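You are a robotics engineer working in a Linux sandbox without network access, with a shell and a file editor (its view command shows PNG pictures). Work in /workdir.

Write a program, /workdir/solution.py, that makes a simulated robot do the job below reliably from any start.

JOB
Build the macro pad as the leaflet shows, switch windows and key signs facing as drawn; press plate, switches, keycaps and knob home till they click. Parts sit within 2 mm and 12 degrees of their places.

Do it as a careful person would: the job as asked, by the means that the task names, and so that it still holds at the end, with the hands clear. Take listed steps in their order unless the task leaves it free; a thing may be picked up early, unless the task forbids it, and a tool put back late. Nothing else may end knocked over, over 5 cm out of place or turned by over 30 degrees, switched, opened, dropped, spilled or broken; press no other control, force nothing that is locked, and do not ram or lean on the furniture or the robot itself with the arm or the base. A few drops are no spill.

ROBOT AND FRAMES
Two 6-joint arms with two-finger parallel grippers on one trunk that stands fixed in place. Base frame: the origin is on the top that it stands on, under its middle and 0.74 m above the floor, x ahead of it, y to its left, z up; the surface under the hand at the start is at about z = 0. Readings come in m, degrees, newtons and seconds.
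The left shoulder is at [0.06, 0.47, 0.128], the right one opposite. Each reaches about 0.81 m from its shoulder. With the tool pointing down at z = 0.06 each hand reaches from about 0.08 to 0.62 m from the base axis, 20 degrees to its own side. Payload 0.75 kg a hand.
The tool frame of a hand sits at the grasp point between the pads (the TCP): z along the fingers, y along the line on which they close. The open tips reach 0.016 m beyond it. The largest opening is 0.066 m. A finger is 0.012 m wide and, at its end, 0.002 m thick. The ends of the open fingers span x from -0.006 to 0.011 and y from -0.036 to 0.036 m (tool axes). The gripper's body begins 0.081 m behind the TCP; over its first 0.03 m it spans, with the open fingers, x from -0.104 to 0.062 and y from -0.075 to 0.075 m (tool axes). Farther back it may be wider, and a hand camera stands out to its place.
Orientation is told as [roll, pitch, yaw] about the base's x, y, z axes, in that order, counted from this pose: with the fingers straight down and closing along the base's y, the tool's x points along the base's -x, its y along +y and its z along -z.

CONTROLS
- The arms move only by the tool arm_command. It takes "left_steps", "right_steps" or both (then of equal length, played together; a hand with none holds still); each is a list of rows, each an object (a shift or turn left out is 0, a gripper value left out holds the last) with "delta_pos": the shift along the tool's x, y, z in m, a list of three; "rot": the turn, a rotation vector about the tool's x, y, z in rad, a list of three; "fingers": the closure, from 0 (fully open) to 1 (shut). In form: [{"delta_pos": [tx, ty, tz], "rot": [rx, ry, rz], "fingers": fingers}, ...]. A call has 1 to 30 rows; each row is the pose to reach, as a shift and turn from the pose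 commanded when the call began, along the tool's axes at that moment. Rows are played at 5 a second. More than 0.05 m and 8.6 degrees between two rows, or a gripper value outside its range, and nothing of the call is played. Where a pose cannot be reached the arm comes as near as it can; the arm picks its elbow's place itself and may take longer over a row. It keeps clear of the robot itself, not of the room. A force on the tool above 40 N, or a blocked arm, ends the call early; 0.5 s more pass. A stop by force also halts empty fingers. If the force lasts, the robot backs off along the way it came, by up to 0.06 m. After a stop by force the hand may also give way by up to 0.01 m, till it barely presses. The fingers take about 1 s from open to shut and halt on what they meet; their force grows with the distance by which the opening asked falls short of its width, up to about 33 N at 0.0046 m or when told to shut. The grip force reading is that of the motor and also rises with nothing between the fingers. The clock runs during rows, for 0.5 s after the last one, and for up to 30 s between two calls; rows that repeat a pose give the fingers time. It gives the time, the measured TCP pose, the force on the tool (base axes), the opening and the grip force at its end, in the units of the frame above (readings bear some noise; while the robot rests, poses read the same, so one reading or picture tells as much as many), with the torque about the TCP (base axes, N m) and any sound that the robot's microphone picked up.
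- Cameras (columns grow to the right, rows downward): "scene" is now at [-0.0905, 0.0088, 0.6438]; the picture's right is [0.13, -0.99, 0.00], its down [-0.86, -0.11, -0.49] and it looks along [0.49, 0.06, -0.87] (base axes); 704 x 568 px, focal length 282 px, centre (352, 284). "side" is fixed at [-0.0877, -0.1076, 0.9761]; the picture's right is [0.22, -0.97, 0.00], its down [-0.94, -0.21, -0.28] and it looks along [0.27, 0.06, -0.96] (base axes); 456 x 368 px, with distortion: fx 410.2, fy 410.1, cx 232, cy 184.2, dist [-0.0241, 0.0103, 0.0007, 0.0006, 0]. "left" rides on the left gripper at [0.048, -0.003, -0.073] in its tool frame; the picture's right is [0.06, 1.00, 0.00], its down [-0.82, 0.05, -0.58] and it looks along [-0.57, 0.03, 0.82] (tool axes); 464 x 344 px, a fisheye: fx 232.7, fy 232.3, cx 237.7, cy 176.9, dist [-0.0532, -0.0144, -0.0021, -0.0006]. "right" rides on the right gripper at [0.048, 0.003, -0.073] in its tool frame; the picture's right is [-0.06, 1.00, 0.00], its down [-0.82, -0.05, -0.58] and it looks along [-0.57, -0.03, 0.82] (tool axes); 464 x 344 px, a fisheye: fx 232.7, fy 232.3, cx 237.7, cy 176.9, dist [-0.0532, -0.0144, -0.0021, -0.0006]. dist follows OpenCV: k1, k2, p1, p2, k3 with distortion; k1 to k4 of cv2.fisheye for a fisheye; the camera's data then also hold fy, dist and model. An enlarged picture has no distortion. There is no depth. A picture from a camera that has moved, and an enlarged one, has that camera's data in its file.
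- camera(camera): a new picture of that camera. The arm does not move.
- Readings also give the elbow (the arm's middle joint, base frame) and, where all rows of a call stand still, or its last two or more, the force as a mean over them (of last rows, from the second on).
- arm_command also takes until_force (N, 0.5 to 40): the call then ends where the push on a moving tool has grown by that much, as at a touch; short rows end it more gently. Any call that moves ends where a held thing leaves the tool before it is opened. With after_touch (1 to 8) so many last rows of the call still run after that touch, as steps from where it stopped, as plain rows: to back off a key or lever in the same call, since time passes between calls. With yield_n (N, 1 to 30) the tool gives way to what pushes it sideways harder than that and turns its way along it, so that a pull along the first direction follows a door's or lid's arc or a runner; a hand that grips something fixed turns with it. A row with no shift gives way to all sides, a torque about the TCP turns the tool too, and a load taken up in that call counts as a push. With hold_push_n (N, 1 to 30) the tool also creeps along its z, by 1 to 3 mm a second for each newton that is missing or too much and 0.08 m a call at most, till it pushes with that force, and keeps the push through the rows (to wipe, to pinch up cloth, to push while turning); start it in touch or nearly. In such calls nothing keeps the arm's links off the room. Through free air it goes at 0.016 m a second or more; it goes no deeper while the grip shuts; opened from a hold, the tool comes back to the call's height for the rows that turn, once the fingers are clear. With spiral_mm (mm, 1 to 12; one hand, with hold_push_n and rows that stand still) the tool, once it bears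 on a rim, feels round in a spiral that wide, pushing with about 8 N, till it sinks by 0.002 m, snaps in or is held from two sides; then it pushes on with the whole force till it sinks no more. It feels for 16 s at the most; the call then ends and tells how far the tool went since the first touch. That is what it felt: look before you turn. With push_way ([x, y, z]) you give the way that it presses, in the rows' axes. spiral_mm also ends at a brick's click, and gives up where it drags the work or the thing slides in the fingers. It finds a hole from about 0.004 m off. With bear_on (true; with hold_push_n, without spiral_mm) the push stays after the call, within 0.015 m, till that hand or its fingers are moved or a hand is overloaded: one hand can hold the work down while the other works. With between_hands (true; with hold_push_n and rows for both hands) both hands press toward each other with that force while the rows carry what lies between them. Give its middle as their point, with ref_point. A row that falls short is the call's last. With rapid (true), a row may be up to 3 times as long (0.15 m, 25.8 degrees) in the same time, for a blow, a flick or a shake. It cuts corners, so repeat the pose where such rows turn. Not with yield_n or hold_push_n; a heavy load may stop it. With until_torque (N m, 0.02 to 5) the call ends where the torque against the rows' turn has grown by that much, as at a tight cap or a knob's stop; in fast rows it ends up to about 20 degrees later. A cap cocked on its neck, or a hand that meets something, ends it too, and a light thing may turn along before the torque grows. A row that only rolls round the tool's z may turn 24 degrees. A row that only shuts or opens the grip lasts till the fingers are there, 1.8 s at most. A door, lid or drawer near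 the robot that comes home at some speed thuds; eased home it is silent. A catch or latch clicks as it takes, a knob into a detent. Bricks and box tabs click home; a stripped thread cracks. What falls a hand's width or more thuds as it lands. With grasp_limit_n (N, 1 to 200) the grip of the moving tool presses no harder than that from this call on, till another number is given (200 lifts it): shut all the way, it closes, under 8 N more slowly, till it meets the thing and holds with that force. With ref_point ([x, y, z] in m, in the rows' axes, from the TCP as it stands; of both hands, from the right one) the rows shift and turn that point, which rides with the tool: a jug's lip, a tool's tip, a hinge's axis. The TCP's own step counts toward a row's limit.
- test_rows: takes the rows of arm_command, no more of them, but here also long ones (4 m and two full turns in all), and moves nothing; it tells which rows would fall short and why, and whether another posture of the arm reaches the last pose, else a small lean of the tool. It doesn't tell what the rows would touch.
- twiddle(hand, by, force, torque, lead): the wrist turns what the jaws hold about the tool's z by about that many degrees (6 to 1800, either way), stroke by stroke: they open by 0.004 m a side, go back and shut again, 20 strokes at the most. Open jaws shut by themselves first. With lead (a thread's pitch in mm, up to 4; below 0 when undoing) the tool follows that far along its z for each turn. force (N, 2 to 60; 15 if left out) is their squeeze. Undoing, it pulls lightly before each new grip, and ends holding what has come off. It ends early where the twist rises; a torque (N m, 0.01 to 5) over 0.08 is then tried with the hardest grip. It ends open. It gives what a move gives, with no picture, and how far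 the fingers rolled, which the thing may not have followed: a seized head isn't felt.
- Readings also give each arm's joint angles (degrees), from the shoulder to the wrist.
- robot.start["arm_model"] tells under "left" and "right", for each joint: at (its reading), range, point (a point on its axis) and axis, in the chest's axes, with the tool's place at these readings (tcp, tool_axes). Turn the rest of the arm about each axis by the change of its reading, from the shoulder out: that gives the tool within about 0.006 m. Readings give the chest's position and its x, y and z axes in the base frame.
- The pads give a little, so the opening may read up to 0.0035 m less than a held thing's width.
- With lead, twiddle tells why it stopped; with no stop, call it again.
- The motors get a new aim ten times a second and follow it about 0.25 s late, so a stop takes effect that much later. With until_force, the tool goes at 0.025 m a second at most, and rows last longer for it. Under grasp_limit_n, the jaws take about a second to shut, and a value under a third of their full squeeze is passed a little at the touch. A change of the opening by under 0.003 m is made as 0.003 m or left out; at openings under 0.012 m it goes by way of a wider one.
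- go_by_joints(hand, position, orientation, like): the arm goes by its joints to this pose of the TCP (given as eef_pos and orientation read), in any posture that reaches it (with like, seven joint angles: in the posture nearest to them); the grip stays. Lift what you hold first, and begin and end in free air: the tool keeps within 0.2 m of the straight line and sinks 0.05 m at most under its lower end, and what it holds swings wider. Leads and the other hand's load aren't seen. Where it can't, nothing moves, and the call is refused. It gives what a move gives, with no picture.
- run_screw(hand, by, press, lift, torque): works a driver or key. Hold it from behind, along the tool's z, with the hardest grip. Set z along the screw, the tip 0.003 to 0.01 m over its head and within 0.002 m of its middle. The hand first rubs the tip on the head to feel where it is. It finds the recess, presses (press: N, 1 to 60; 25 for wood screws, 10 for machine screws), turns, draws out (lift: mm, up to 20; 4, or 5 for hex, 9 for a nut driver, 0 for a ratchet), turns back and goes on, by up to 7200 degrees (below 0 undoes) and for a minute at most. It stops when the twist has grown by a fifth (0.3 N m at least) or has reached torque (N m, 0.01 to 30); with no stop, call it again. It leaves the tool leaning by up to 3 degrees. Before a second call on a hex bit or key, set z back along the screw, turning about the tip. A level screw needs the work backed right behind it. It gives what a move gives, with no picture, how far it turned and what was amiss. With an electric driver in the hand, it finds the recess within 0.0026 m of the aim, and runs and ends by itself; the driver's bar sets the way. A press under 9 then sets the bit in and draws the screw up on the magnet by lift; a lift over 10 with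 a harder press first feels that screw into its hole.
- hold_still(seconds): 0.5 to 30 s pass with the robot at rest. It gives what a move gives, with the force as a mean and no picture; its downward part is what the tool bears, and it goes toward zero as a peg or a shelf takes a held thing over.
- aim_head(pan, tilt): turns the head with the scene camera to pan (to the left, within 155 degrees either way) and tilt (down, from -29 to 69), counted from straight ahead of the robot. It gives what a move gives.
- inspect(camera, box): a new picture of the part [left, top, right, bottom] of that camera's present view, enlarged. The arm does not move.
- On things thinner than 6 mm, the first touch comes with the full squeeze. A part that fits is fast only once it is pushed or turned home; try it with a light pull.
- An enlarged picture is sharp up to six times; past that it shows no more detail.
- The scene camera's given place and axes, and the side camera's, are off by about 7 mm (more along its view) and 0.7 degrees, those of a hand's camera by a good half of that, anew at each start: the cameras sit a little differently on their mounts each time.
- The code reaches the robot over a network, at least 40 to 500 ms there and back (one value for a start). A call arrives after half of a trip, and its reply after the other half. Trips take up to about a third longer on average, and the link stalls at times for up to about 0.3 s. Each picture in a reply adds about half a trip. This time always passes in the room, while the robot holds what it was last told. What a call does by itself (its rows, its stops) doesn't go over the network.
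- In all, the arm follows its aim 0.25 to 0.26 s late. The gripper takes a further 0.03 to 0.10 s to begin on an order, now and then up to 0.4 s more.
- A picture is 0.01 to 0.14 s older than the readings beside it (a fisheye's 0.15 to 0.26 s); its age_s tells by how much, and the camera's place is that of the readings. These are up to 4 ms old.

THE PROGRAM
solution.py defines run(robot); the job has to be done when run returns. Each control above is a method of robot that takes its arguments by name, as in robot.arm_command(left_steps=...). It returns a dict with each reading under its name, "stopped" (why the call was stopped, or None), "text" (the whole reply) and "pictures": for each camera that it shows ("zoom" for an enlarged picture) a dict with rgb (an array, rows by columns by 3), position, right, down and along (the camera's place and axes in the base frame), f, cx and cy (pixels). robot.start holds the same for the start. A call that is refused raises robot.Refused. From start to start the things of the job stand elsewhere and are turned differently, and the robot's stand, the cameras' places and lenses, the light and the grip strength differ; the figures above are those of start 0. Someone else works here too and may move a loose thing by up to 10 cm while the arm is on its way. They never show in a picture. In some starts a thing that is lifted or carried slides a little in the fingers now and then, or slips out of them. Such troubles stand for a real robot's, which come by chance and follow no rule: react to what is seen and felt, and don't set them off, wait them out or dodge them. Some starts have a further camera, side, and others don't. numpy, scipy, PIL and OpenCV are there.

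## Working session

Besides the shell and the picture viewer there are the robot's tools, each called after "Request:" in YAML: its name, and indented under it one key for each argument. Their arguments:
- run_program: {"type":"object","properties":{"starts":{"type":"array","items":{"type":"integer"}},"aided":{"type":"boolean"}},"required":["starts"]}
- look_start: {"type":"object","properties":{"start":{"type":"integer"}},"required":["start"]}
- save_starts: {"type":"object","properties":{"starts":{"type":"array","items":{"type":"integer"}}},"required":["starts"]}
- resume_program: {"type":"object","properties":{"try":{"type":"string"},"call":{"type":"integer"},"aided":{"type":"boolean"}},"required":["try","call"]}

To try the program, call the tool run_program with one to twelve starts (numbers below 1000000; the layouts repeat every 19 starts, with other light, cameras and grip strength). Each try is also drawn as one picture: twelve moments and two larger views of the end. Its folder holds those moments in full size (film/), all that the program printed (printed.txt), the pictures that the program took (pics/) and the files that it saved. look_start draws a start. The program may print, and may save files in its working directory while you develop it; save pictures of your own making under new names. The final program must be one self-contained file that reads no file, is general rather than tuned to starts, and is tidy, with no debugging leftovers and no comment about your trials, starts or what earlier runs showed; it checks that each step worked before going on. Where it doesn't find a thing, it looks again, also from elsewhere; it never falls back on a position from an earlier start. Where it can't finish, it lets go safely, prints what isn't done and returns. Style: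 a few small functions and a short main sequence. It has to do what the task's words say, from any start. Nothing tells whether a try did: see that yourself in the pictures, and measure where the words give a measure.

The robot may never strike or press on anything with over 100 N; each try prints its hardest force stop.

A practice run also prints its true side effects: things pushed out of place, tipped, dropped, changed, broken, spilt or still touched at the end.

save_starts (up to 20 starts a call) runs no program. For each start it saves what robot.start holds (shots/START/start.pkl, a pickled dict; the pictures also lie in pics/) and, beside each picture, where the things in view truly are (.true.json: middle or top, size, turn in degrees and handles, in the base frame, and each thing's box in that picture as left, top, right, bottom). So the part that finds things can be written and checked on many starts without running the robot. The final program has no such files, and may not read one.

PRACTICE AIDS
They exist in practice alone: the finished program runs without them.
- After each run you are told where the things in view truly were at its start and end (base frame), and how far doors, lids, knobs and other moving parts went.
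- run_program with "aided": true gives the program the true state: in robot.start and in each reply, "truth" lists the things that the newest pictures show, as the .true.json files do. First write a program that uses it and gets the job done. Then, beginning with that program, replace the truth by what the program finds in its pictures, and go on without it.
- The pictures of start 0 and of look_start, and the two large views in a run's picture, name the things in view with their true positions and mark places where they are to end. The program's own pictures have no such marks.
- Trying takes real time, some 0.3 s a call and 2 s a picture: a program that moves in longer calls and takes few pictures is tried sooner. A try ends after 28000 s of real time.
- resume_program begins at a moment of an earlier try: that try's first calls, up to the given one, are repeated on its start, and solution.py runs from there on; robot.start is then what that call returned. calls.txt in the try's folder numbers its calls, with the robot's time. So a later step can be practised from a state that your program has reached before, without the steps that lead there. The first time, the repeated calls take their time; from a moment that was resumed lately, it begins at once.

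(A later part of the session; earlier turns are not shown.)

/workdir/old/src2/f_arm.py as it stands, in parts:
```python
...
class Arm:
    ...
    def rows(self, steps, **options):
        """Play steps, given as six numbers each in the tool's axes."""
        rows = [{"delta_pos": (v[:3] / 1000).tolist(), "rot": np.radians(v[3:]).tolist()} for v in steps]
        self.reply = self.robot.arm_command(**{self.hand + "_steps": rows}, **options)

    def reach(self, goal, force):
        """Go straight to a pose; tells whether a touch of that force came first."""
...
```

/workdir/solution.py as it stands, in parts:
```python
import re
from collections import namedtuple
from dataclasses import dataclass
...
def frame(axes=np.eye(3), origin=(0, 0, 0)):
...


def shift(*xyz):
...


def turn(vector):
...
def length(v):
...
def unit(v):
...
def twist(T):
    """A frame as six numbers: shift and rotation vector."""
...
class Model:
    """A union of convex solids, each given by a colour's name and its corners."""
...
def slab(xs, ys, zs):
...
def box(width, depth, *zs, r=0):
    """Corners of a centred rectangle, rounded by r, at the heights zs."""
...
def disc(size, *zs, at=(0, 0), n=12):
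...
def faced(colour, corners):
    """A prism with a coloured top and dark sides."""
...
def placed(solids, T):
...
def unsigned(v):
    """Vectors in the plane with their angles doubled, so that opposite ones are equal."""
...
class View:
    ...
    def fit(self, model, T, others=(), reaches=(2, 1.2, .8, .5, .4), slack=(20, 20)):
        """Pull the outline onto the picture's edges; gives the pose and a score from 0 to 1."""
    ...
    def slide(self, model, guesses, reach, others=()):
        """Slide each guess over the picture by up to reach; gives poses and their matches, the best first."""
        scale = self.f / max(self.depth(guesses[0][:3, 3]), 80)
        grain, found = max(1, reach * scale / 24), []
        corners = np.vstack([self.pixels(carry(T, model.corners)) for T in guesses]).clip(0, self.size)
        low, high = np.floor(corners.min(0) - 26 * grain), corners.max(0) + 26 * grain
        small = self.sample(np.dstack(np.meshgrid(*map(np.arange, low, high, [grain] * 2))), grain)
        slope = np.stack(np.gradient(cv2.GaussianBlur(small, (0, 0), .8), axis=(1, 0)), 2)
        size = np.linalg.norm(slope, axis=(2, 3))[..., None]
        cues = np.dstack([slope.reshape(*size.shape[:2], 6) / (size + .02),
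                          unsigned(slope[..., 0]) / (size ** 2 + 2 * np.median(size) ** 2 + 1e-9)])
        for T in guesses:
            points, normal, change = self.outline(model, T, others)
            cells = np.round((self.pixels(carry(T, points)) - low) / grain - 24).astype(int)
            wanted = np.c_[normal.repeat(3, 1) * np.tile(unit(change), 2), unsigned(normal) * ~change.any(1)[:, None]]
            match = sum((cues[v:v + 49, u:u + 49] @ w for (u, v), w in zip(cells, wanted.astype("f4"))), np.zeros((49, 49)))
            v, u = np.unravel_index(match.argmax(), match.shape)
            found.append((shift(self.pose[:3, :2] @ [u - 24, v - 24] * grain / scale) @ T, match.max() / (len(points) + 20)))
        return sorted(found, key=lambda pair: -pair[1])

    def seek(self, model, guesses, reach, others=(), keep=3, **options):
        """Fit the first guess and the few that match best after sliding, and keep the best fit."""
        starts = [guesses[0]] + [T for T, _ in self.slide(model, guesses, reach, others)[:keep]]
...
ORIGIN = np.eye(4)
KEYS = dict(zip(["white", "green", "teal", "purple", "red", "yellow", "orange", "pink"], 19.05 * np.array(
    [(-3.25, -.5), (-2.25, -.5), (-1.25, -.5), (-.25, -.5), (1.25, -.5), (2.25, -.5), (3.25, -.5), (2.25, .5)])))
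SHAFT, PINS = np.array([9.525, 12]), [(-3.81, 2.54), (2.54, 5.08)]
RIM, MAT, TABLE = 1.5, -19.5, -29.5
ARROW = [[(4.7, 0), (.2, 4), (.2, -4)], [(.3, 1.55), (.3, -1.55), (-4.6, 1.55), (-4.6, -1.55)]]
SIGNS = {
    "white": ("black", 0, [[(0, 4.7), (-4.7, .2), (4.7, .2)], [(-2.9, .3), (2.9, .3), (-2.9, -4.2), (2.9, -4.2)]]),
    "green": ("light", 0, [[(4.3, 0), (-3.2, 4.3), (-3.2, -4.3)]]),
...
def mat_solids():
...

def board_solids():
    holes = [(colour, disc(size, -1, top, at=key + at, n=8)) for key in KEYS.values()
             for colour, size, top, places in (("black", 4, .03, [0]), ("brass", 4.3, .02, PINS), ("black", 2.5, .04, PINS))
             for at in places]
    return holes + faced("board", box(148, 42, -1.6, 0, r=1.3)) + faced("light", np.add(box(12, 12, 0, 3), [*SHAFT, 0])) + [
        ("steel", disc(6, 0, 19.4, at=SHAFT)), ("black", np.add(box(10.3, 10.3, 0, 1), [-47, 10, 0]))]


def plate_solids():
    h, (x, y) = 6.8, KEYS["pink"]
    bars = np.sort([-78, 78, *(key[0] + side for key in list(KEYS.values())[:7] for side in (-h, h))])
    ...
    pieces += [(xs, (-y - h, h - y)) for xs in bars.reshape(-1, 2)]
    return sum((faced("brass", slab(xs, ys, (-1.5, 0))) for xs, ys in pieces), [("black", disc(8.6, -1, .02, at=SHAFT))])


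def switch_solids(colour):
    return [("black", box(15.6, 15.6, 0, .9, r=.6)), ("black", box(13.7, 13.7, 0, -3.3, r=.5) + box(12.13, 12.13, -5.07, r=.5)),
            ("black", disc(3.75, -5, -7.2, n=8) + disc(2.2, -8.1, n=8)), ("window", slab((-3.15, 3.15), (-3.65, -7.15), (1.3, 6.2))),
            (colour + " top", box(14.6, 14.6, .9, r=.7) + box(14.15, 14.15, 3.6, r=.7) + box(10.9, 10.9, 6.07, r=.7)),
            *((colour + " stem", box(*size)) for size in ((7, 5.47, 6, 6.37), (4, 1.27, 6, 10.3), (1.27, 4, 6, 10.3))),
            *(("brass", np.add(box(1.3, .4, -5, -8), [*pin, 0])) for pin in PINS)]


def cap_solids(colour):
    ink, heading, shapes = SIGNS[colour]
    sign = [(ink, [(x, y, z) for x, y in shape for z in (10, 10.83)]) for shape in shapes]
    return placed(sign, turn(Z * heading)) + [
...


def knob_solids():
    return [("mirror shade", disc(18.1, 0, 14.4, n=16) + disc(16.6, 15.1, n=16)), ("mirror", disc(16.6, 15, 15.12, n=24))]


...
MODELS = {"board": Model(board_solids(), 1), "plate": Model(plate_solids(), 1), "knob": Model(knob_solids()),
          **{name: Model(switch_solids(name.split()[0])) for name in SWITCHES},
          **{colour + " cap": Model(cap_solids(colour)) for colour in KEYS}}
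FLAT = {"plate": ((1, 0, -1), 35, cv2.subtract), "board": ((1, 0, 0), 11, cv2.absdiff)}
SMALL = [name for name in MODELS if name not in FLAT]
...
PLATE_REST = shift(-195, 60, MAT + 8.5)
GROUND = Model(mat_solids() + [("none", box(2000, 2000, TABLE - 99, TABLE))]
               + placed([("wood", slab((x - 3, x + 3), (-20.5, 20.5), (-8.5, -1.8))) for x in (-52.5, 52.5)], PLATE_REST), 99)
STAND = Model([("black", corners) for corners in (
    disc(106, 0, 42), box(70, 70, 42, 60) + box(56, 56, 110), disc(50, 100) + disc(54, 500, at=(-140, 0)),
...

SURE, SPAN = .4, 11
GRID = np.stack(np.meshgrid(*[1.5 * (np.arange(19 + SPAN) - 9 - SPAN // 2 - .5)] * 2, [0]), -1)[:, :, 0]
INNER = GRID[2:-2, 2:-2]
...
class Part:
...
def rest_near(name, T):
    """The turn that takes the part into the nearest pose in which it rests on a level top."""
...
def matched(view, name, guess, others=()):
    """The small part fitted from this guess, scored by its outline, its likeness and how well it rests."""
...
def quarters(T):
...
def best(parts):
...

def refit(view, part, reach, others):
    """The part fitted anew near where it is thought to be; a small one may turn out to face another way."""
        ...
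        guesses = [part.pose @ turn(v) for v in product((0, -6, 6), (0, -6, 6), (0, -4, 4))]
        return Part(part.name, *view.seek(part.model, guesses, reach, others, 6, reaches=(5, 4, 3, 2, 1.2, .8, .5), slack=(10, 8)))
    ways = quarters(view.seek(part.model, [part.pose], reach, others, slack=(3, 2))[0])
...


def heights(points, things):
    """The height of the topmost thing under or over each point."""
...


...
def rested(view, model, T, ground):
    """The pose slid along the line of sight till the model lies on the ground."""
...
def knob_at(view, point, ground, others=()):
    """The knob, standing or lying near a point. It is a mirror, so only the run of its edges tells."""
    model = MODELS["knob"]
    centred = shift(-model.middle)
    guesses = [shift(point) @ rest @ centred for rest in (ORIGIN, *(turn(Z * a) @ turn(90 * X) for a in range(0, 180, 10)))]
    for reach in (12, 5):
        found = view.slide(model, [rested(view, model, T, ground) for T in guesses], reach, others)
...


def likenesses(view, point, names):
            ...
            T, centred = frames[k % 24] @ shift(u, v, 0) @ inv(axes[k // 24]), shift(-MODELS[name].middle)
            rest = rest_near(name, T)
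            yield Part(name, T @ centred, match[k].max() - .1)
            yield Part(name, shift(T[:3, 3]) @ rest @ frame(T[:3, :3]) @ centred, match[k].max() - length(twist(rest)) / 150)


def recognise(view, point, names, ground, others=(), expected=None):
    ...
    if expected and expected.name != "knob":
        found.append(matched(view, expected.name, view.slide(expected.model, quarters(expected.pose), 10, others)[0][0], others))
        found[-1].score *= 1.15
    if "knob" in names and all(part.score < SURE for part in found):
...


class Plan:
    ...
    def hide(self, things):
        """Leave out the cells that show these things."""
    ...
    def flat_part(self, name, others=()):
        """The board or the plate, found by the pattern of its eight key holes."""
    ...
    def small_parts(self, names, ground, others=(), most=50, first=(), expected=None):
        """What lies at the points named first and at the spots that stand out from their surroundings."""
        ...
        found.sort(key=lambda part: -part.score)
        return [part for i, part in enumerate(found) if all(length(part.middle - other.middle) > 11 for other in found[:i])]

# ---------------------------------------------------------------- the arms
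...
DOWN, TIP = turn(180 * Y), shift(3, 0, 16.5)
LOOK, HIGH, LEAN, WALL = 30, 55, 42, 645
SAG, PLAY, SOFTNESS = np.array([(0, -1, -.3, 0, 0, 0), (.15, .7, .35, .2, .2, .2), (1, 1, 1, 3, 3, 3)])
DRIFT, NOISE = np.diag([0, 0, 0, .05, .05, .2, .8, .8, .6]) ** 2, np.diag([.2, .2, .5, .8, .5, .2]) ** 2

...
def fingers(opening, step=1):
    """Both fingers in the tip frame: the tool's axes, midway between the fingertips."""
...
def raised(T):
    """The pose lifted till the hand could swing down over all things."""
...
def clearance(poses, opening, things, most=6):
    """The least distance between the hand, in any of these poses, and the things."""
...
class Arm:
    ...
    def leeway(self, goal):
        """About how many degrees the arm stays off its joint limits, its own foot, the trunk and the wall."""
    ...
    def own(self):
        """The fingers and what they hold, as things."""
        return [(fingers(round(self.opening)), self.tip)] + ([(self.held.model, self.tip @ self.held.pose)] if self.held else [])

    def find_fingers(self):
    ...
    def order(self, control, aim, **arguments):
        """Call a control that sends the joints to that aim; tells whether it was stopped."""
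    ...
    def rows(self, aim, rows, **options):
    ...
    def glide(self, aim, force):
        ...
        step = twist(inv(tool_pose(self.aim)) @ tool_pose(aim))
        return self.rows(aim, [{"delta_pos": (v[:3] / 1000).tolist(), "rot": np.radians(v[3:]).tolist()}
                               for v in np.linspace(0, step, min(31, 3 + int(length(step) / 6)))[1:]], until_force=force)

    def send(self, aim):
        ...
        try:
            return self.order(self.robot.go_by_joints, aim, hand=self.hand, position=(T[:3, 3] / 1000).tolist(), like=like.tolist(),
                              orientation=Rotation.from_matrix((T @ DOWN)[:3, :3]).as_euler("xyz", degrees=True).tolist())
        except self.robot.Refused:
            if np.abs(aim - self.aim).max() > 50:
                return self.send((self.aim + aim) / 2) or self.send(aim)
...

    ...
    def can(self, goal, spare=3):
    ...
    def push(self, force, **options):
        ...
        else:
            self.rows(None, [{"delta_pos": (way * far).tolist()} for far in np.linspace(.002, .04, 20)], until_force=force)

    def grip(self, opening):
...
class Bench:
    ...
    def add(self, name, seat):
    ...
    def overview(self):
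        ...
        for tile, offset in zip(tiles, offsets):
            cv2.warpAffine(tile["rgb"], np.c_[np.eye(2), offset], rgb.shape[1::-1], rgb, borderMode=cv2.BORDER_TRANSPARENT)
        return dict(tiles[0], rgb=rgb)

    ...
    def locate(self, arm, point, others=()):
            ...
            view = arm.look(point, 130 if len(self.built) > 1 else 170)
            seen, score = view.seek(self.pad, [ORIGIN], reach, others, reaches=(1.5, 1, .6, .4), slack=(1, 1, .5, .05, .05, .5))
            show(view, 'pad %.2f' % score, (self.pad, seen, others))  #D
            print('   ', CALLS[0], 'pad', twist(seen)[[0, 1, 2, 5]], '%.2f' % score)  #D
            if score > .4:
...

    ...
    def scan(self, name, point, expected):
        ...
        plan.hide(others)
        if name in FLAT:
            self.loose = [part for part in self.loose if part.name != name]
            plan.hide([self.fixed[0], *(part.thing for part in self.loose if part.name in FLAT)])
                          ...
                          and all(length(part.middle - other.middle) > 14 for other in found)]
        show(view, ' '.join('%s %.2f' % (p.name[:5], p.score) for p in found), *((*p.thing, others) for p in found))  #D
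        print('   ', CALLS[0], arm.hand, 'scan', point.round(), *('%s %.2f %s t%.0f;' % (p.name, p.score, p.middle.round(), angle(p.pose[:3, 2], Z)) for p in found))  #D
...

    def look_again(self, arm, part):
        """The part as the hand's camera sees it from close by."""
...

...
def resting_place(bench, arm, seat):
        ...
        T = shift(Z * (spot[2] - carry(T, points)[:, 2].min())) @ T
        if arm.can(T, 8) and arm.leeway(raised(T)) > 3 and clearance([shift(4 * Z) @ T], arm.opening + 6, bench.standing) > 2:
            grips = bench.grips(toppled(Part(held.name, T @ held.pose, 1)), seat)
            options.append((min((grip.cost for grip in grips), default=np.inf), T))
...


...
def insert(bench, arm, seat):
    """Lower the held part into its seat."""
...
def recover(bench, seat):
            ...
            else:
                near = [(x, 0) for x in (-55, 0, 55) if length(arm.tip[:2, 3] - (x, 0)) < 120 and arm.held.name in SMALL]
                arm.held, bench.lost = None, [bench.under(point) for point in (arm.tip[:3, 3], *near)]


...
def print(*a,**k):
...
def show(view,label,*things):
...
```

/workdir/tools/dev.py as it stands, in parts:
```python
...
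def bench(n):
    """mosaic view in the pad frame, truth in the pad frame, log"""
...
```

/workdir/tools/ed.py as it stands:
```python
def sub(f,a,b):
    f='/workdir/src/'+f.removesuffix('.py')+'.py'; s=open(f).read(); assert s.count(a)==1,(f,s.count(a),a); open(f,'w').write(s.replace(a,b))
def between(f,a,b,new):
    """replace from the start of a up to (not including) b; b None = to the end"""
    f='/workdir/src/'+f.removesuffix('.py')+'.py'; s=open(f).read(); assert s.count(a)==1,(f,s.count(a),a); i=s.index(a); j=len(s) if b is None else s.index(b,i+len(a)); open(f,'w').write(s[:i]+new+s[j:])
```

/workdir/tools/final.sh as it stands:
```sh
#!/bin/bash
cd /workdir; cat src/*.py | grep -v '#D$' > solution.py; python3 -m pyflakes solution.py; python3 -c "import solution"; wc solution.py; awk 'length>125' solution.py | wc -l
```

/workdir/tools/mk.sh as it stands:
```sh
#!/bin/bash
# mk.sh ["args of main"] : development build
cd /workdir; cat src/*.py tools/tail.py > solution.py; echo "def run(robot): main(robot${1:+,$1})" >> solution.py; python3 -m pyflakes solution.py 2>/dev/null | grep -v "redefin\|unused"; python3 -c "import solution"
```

```bash
cd /workdir; rm -rf old/src9; cp -r src old/src9; python3 - <<'EOF'
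import sys; sys.path.insert(0,'tools')
from ed import *
sub('a_geom','import re\n','''"""Builds the macro pad: board, plate, eight switches, eight keycaps and the knob.

All things are found by fitting solid models of the kit to the pictures. The arms' readings are off by some mm,
so each hand is steered by what its own camera shows of the pad and of the part in its fingers.
"""
import re
''')
sub('c_see','''            wanted = np.c_[normal.repeat(3, 1) * np.tile(unit(change), 2), unsigned(normal) * ~change.any(1)[:, None]]
            match = sum((cues[v:v + 49, u:u + 49] @ w for (u, v), w in zip(cells, wanted.astype("f4"))), np.zeros((49, 49)))
            v, u = np.unravel_index(match.argmax(), match.shape)
            found.append((shift(self.pose[:3, :2] @ [u - 24, v - 24] * grain / scale) @ T, match.max() / (len(points) + 20)))
''','''            wanted = np.c_[normal.repeat(3, 1) * np.tile(unit(change), 2), unsigned(normal) * ~change.any(1)[:, None]]
            match = np.zeros((49, 49))
            for (u, v), cue in zip(cells, wanted.astype("f4")):
                match += cues[v:v + 49, u:u + 49] @ cue
            v, u = np.unravel_index(match.argmax(), match.shape)
            step = self.pose[:3, :2] @ [u - 24, v - 24] * grain / scale
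            found.append((shift(step) @ T, match.max() / (len(points) + 20)))
''')
between('d_parts','def board_solids','def plate_solids','''def board_solids():
    marks = [("black", 4, .03, [0]), ("brass", 4.3, .02, PINS), ("black", 2.5, .04, PINS)]
    holes = [(colour, disc(size, -1, top, at=key + at, n=8))
             for key in KEYS.values() for colour, size, top, places in marks for at in places]
    encoder = faced("light", np.add(box(12, 12, 0, 3), [*SHAFT, 0])) + [("steel", disc(6, 0, 19.4, at=SHAFT))]
    chip = ("black", np.add(box(10.3, 10.3, 0, 1), [-47, 10, 0]))
    return [*holes, *faced("board", box(148, 42, -1.6, 0, r=1.3)), *encoder, chip]


''')
sub('d_parts','''    return sum((faced("brass", slab(xs, ys, (-1.5, 0))) for xs, ys in pieces), [("black", disc(8.6, -1, .02, at=SHAFT))])
''','''    bore = [("black", disc(8.6, -1, .02, at=SHAFT))]
    return sum((faced("brass", slab(xs, ys, (-1.5, 0))) for xs, ys in pieces), bore)
''')
between('d_parts','def switch_solids','def cap_solids','''def switch_solids(colour):
    return [("black", box(15.6, 15.6, 0, .9, r=.6)),
            ("black", box(13.7, 13.7, 0, -3.3, r=.5) + box(12.13, 12.13, -5.07, r=.5)),
            ("black", disc(3.75, -5, -7.2, n=8) + disc(2.2, -8.1, n=8)),
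            ("window", slab((-3.15, 3.15), (-3.65, -7.15), (1.3, 6.2))),
            (colour + " top", box(14.6, 14.6, .9, r=.7) + box(14.15, 14.15, 3.6, r=.7) + box(10.9, 10.9, 6.07, r=.7)),
            *((colour + " stem", box(*size)) for size in ((7, 5.47, 6, 6.37), (4, 1.27, 6, 10.3), (1.27, 4, 6, 10.3))),
            *(("brass", np.add(box(1.3, .4, -5, -8), [*pin, 0])) for pin in PINS)]


''')
sub('d_parts','''disc(16.6, 15.1, n=16)), ("mirror", disc''','''disc(16.6, 15.1, n=16)),
            ("mirror", disc''')
sub('d_parts','''GROUND = Model(mat_solids() + [("none", box(2000, 2000, TABLE - 99, TABLE))]
               + placed([("wood", slab((x - 3, x + 3), (-20.5, 20.5), (-8.5, -1.8))) for x in (-52.5, 52.5)], PLATE_REST), 99)
''','''RESTS = placed([("wood", slab((x - 3, x + 3), (-20.5, 20.5), (-8.5, -1.8))) for x in (-52.5, 52.5)], PLATE_REST)
GROUND = Model(mat_solids() + [("none", box(2000, 2000, TABLE - 99, TABLE))] + RESTS, 99)
''')
sub('d_parts','''FLAT = {"plate"''','''# For each flat part, how its key holes stand out: colour weights, size of the surroundings, kind of contrast.
FLAT = {"plate"''')
sub('d_parts','''RIM, MAT, TABLE = 1.5, -19.5, -29.5
''','''RIM, MAT, TABLE = 1.5, -19.5, -29.5  # heights
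''')
sub('d_parts','''SIGNS = {
''','''SIGNS = {  # ink, heading and shapes of each key's sign, as the leaflet draws it
''')
sub('e_find','SURE, SPAN = .4, 11\n','SURE, SPAN = .4, 11  # the score from which a part counts as seen; the shifts over which patterns are compared\n')
between('e_find','''        return Part(part.name, *view.seek(part.model, guesses, reach, others, 6,''','def heights','''        reaches = (5, 4, 3, 2, 1.2, .8, .5)
        return Part(part.name, *view.seek(part.model, guesses, reach, others, 6, reaches=reaches, slack=(10, 8)))
    ways = quarters(view.seek(part.model, [part.pose], reach, others, slack=(3, 2))[0])
    scores = [matched(view, part.name, T, others).score for T in ways] if part.name != "knob" else 0
    way = ways[np.argmax(np.multiply(scores, (1.1, 1, 1, 1)))]
    return Part(part.name, *view.fit(part.model, way, others, slack=(3, 2)))


''')
sub('e_find','''    model = MODELS["knob"]
    centred = shift(-model.middle)
    guesses = [shift(point) @ rest @ centred for rest in (ORIGIN, *(turn(Z * a) @ turn(90 * X) for a in range(0, 180, 10)))]
''','''    model, lying = MODELS["knob"], [turn(Z * a) @ turn(90 * X) for a in range(0, 180, 10)]
    centred = shift(-model.middle)
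    guesses = [shift(point) @ rest @ centred for rest in (ORIGIN, *lying)]
''')
sub('e_find','''            rest = rest_near(name, T)
            yield Part(name, T @ centred, match[k].max() - .1)
            yield Part(name, shift(T[:3, 3]) @ rest @ frame(T[:3, :3]) @ centred, match[k].max() - length(twist(rest)) / 150)
''','''            rest, score = rest_near(name, T), match[k].max()
            yield Part(name, T @ centred, score - .1)
            yield Part(name, shift(T[:3, 3]) @ rest @ frame(T[:3, :3]) @ centred, score - length(twist(rest)) / 150)
''')
sub('e_find','''        found.append(matched(view, expected.name, view.slide(expected.model, quarters(expected.pose), 10, others)[0][0], others))
''','''        guess, _ = view.slide(expected.model, quarters(expected.pose), 10, others)[0]
        found.append(matched(view, expected.name, guess, others))
''')
sub('e_find','''        return [part for i, part in enumerate(found) if all(length(part.middle - other.middle) > 11 for other in found[:i])]
''','''        return [part for i, part in enumerate(found) if apart(part, found[:i], 11)]
''')
sub('e_find','''def refit(''','''def apart(part, others, distance):
    return all(length(part.middle - other.middle) > distance for other in others)


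def refit(''')
sub('f_arm','''LOOK, HIGH, LEAN, WALL = 30, 55, 42, 645
SAG, PLAY, SOFTNESS = np.array([(0, -1, -.3, 0, 0, 0), (.15, .7, .35, .2, .2, .2), (1, 1, 1, 3, 3, 3)])
DRIFT''','''LOOK, HIGH = 30, 55  # how far before a grip the hand looks, and how high it travels
LEAN, WALL = 42, 645  # how far a hand may lean, and how far to the side an elbow may go
# For each joint: how far it sags, how far friction holds it back, and how soft it is.
SAG, PLAY, SOFTNESS = np.array([(0, -1, -.3, 0, 0, 0), (.15, .7, .35, .2, .2, .2), (1, 1, 1, 3, 3, 3)])
# How much an arm's errors may change between two looks, and how exact a look is.
DRIFT''')
sub('f_arm','''        return [(fingers(round(self.opening)), self.tip)] + ([(self.held.model, self.tip @ self.held.pose)] if self.held else [])
''','''        held = [(self.held.model, self.tip @ self.held.pose)] if self.held else []
        return [(fingers(round(self.opening)), self.tip), *held]
''')
sub('f_arm','''        return self.rows(aim, [{"delta_pos": (v[:3] / 1000).tolist(), "rot": np.radians(v[3:]).tolist()}
                               for v in np.linspace(0, step, min(31, 3 + int(length(step) / 6)))[1:]], until_force=force)
''','''        rows = [{"delta_pos": (v[:3] / 1000).tolist(), "rot": np.radians(v[3:]).tolist()}
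                for v in np.linspace(0, step, min(31, 3 + int(length(step) / 6)))[1:]]
        return self.rows(aim, rows, until_force=force)
''')
sub('f_arm','''        try:
            return self.order(self.robot.go_by_joints, aim, hand=self.hand, position=(T[:3, 3] / 1000).tolist(), like=like.tolist(),
                              orientation=Rotation.from_matrix((T @ DOWN)[:3, :3]).as_euler("xyz", degrees=True).tolist())
''','''        orientation = Rotation.from_matrix((T @ DOWN)[:3, :3]).as_euler("xyz", degrees=True)
        try:
            return self.order(self.robot.go_by_joints, aim, hand=self.hand, position=(T[:3, 3] / 1000).tolist(),
                              orientation=orientation.tolist(), like=like.tolist())
''')
sub('f_arm','''            self.rows(None, [{"delta_pos": (way * far).tolist()} for far in np.linspace(.002, .04, 20)], until_force=force)
''','''            rows = [{"delta_pos": (way * far).tolist()} for far in np.linspace(.002, .04, 20)]
            self.rows(None, rows, until_force=force)
''')
sub('g_bench','''            cv2.warpAffine(tile["rgb"], np.c_[np.eye(2), offset], rgb.shape[1::-1], rgb, borderMode=cv2.BORDER_TRANSPARENT)
''','''            place = np.c_[np.eye(2), offset]
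            cv2.warpAffine(tile["rgb"], place, rgb.shape[1::-1], rgb, borderMode=cv2.BORDER_TRANSPARENT)
''')
sub('g_bench','''            seen, score = view.seek(self.pad, [ORIGIN], reach, others, reaches=(1.5, 1, .6, .4), slack=(1, 1, .5, .05, .05, .5))
''','''            seen, score = view.seek(self.pad, [ORIGIN], reach, others,
                                    reaches=(1.5, 1, .6, .4), slack=(1, 1, .5, .05, .05, .5))
''')
between('g_bench','''        if name in FLAT:
            self.loose = [part for part in self.loose if part.name != name]''','''        show(view, ' '.join(''','''        found = (self.scan_flat if name in FLAT else self.scan_small)(plan, name, point, expected, others)
''')
sub('g_bench','''    def look_again(''','''    def scan_flat(self, plan, name, point, expected, others):
        """Forget where the board or plate was thought to be; gives it, if the plan shows it."""
        self.loose = [part for part in self.loose if part.name != name]
        plan.hide([self.fixed[0], *(part.thing for part in self.loose if part.name in FLAT)])
        found = [plan.flat_part(name, others + self.ground)]
        if expected:
            found.append(refit(plan.view, expected, 15, others))
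        return [part for part in [best(found)] if part.score > .6]

    def scan_small(self, plan, name, point, expected, others):
        """Forget what was thought to lie round the point; gives the loose parts that the plan shows there."""
        plan.hide(self.fixed)
        if (np.abs(point[:2]) < (85, 32)).all():  # on the pad nothing stands out, so every cell is tried
            cells = [point + (x, y, 0) for x in range(-30, 31, 15) for y in range(-30, 31, 15)]
            found = plan.small_parts([name], self.ground, others + [(self.pad, shift(-3 * Z))], 25, cells)
        else:
            found = plan.small_parts(self.wanted, self.ground, others, 10, [point], expected)
        found = [Part(part.name, rested(plan.view, *part.thing, self.ground), part.score)
                 for part in found if part.score > .33 and apart(part, self.built[2:], 7)]
        found = [part for part in found if length(part.middle - point) < 50]
        self.loose = [part for part in self.loose if length(part.middle - point) > 30 and apart(part, found, 14)]
        return found

    def look_again(''')
sub('h_job','''        if arm.can(T, 8) and arm.leeway(raised(T)) > 3 and clearance([shift(4 * Z) @ T], arm.opening + 6, bench.standing) > 2:
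''','''        reachable = arm.can(T, 8) and arm.leeway(raised(T)) > 3
        if reachable and clearance([shift(4 * Z) @ T], arm.opening + 6, bench.standing) > 2:
''')
sub('h_job','''                near = [(x, 0) for x in (-55, 0, 55) if length(arm.tip[:2, 3] - (x, 0)) < 120 and arm.held.name in SMALL]
''','''                on_pad = [(-55, 0), (0, 0), (55, 0)] if arm.held.name in SMALL else []
                near = [point for point in on_pad if length(arm.tip[:2, 3] - point) < 120]
''')
EOF
tools/final.sh; awk 'length>120' solution.py
cat > /tmp/cmp.py <<'EOF'
import glob,numpy as np
G=[]
for d in ('old/src9','src'):
    g={'__name__':'__main__'}
    for f in sorted(glob.glob('/workdir/'+d+'/*.py')): exec(compile(open(f).read(),f,'exec'),g)
    G.append(g)
a,b=G
for k in list(a['MODELS'])+['GROUND','JIG','STAND']:
    m,n=[(g['MODELS'].get(k) or g[k]) for g in G]
    assert m.labels==n.labels and np.allclose(m.points,n.points),k
print('models same')
EOF
python3 /tmp/cmp.py
```

```text
 1365  8854 68747 solution.py
0
models same
python3.13: No module named pyflakes
```

```bash
cd /workdir; tools/mk.sh "run='038_start47',n=58,last=3,cap=600"
```

```text
(no output)
```

Request:
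resume_program:
  try: "038_start47"
  call: 58

```text
start 47: the program ran to its end; ended at 392 s after 220 calls; force stops 0; side effects: none; picture: runs/042_start47/film.png
truly, at the start (base frame, m): green circuit board middle [0.205, -0.003, 0.021], turned -94.0 degrees; brass switch plate middle [0.35, 0.245, 0.018], turned -90.0 degrees; red pad switch middle [0.456, -0.071, 0.007], turned 84.0 degrees; red pad switch middle [0.328, -0.071, 0.018], turned 85.0 degrees; red pad switch middle [0.437, 0.0, 0.009], turned 175.0 degrees; red pad switch middle [0.418, -0.227, 0.019], turned -10.0 degrees; blue pad switch middle [0.432, 0.213, 0.009], turned 122.0 degrees; blue pad switch middle [0.344, -0.03, 0.019], turned 147.0 degrees; blue pad switch middle [0.415, 0.054, 0.019], turned 72.0 degrees; blue pad switch middle [0.306, -0.061, 0.019], turned -173.0 degrees; white pad keycap middle [0.138, -0.077, 0.006], turned 79.0 degrees; green pad keycap middle [0.232, -0.12, 0.016], turned 36.0 degrees; teal pad keycap middle [0.237, -0.21, 0.016], turned 0.0 degrees; purple pad keycap middle [0.261, -0.081, 0.016], turned -177.0 degrees; red pad keycap middle [0.249, -0.251, 0.01], turned -177.0 degrees; yellow pad keycap middle [0.191, -0.103, 0.016], turned 147.0 degrees
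truly, at the end (base frame, m): green circuit board middle [0.29, 0.05, 0.033], turned -90.0 degrees; brass switch plate middle [0.29, 0.05, 0.028], turned -90.0 degrees; red pad switch middle [0.456, -0.071, 0.007], turned 84.0 degrees; red pad switch middle [0.328, -0.071, 0.018], turned 85.0 degrees; red pad switch middle [0.437, 0.0, 0.009], turned 175.0 degrees; red pad switch middle [0.28, 0.112, 0.03], turned -90.0 degrees; blue pad switch middle [0.432, 0.213, 0.009], turned 122.0 degrees; blue pad switch middle [0.344, -0.03, 0.019], turned 147.0 degrees; blue pad switch middle [0.398, 0.145, 0.018], turned 56.0 degrees; blue pad switch middle [0.306, -0.061, 0.019], turned -173.0 degrees; white pad keycap middle [0.138, -0.077, 0.006], turned 79.0 degrees; green pad keycap middle [0.232, -0.12, 0.016], turned 36.0 degrees; teal pad keycap middle [0.237, -0.21, 0.016], turned 0.0 degrees; purple pad keycap middle [0.261, -0.081, 0.016], turned -177.0 degrees; red pad keycap middle [0.249, -0.251, 0.01], turned -177.0 degrees; yellow pad keycap middle [0.191, -0.103, 0.016], turned 147.0 degrees
Not done 
Ended 3 calls 276 cpu 59
```

```bash
cd /workdir; python3 tools/sum.py 42 8 x; tools/mk.sh "cap=2600"
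```

```text
47 ['Not done ', 'Ended 3 calls 276 cpu 59'] {'scan': 4, 'spiral': 1, 'set': 1}
```

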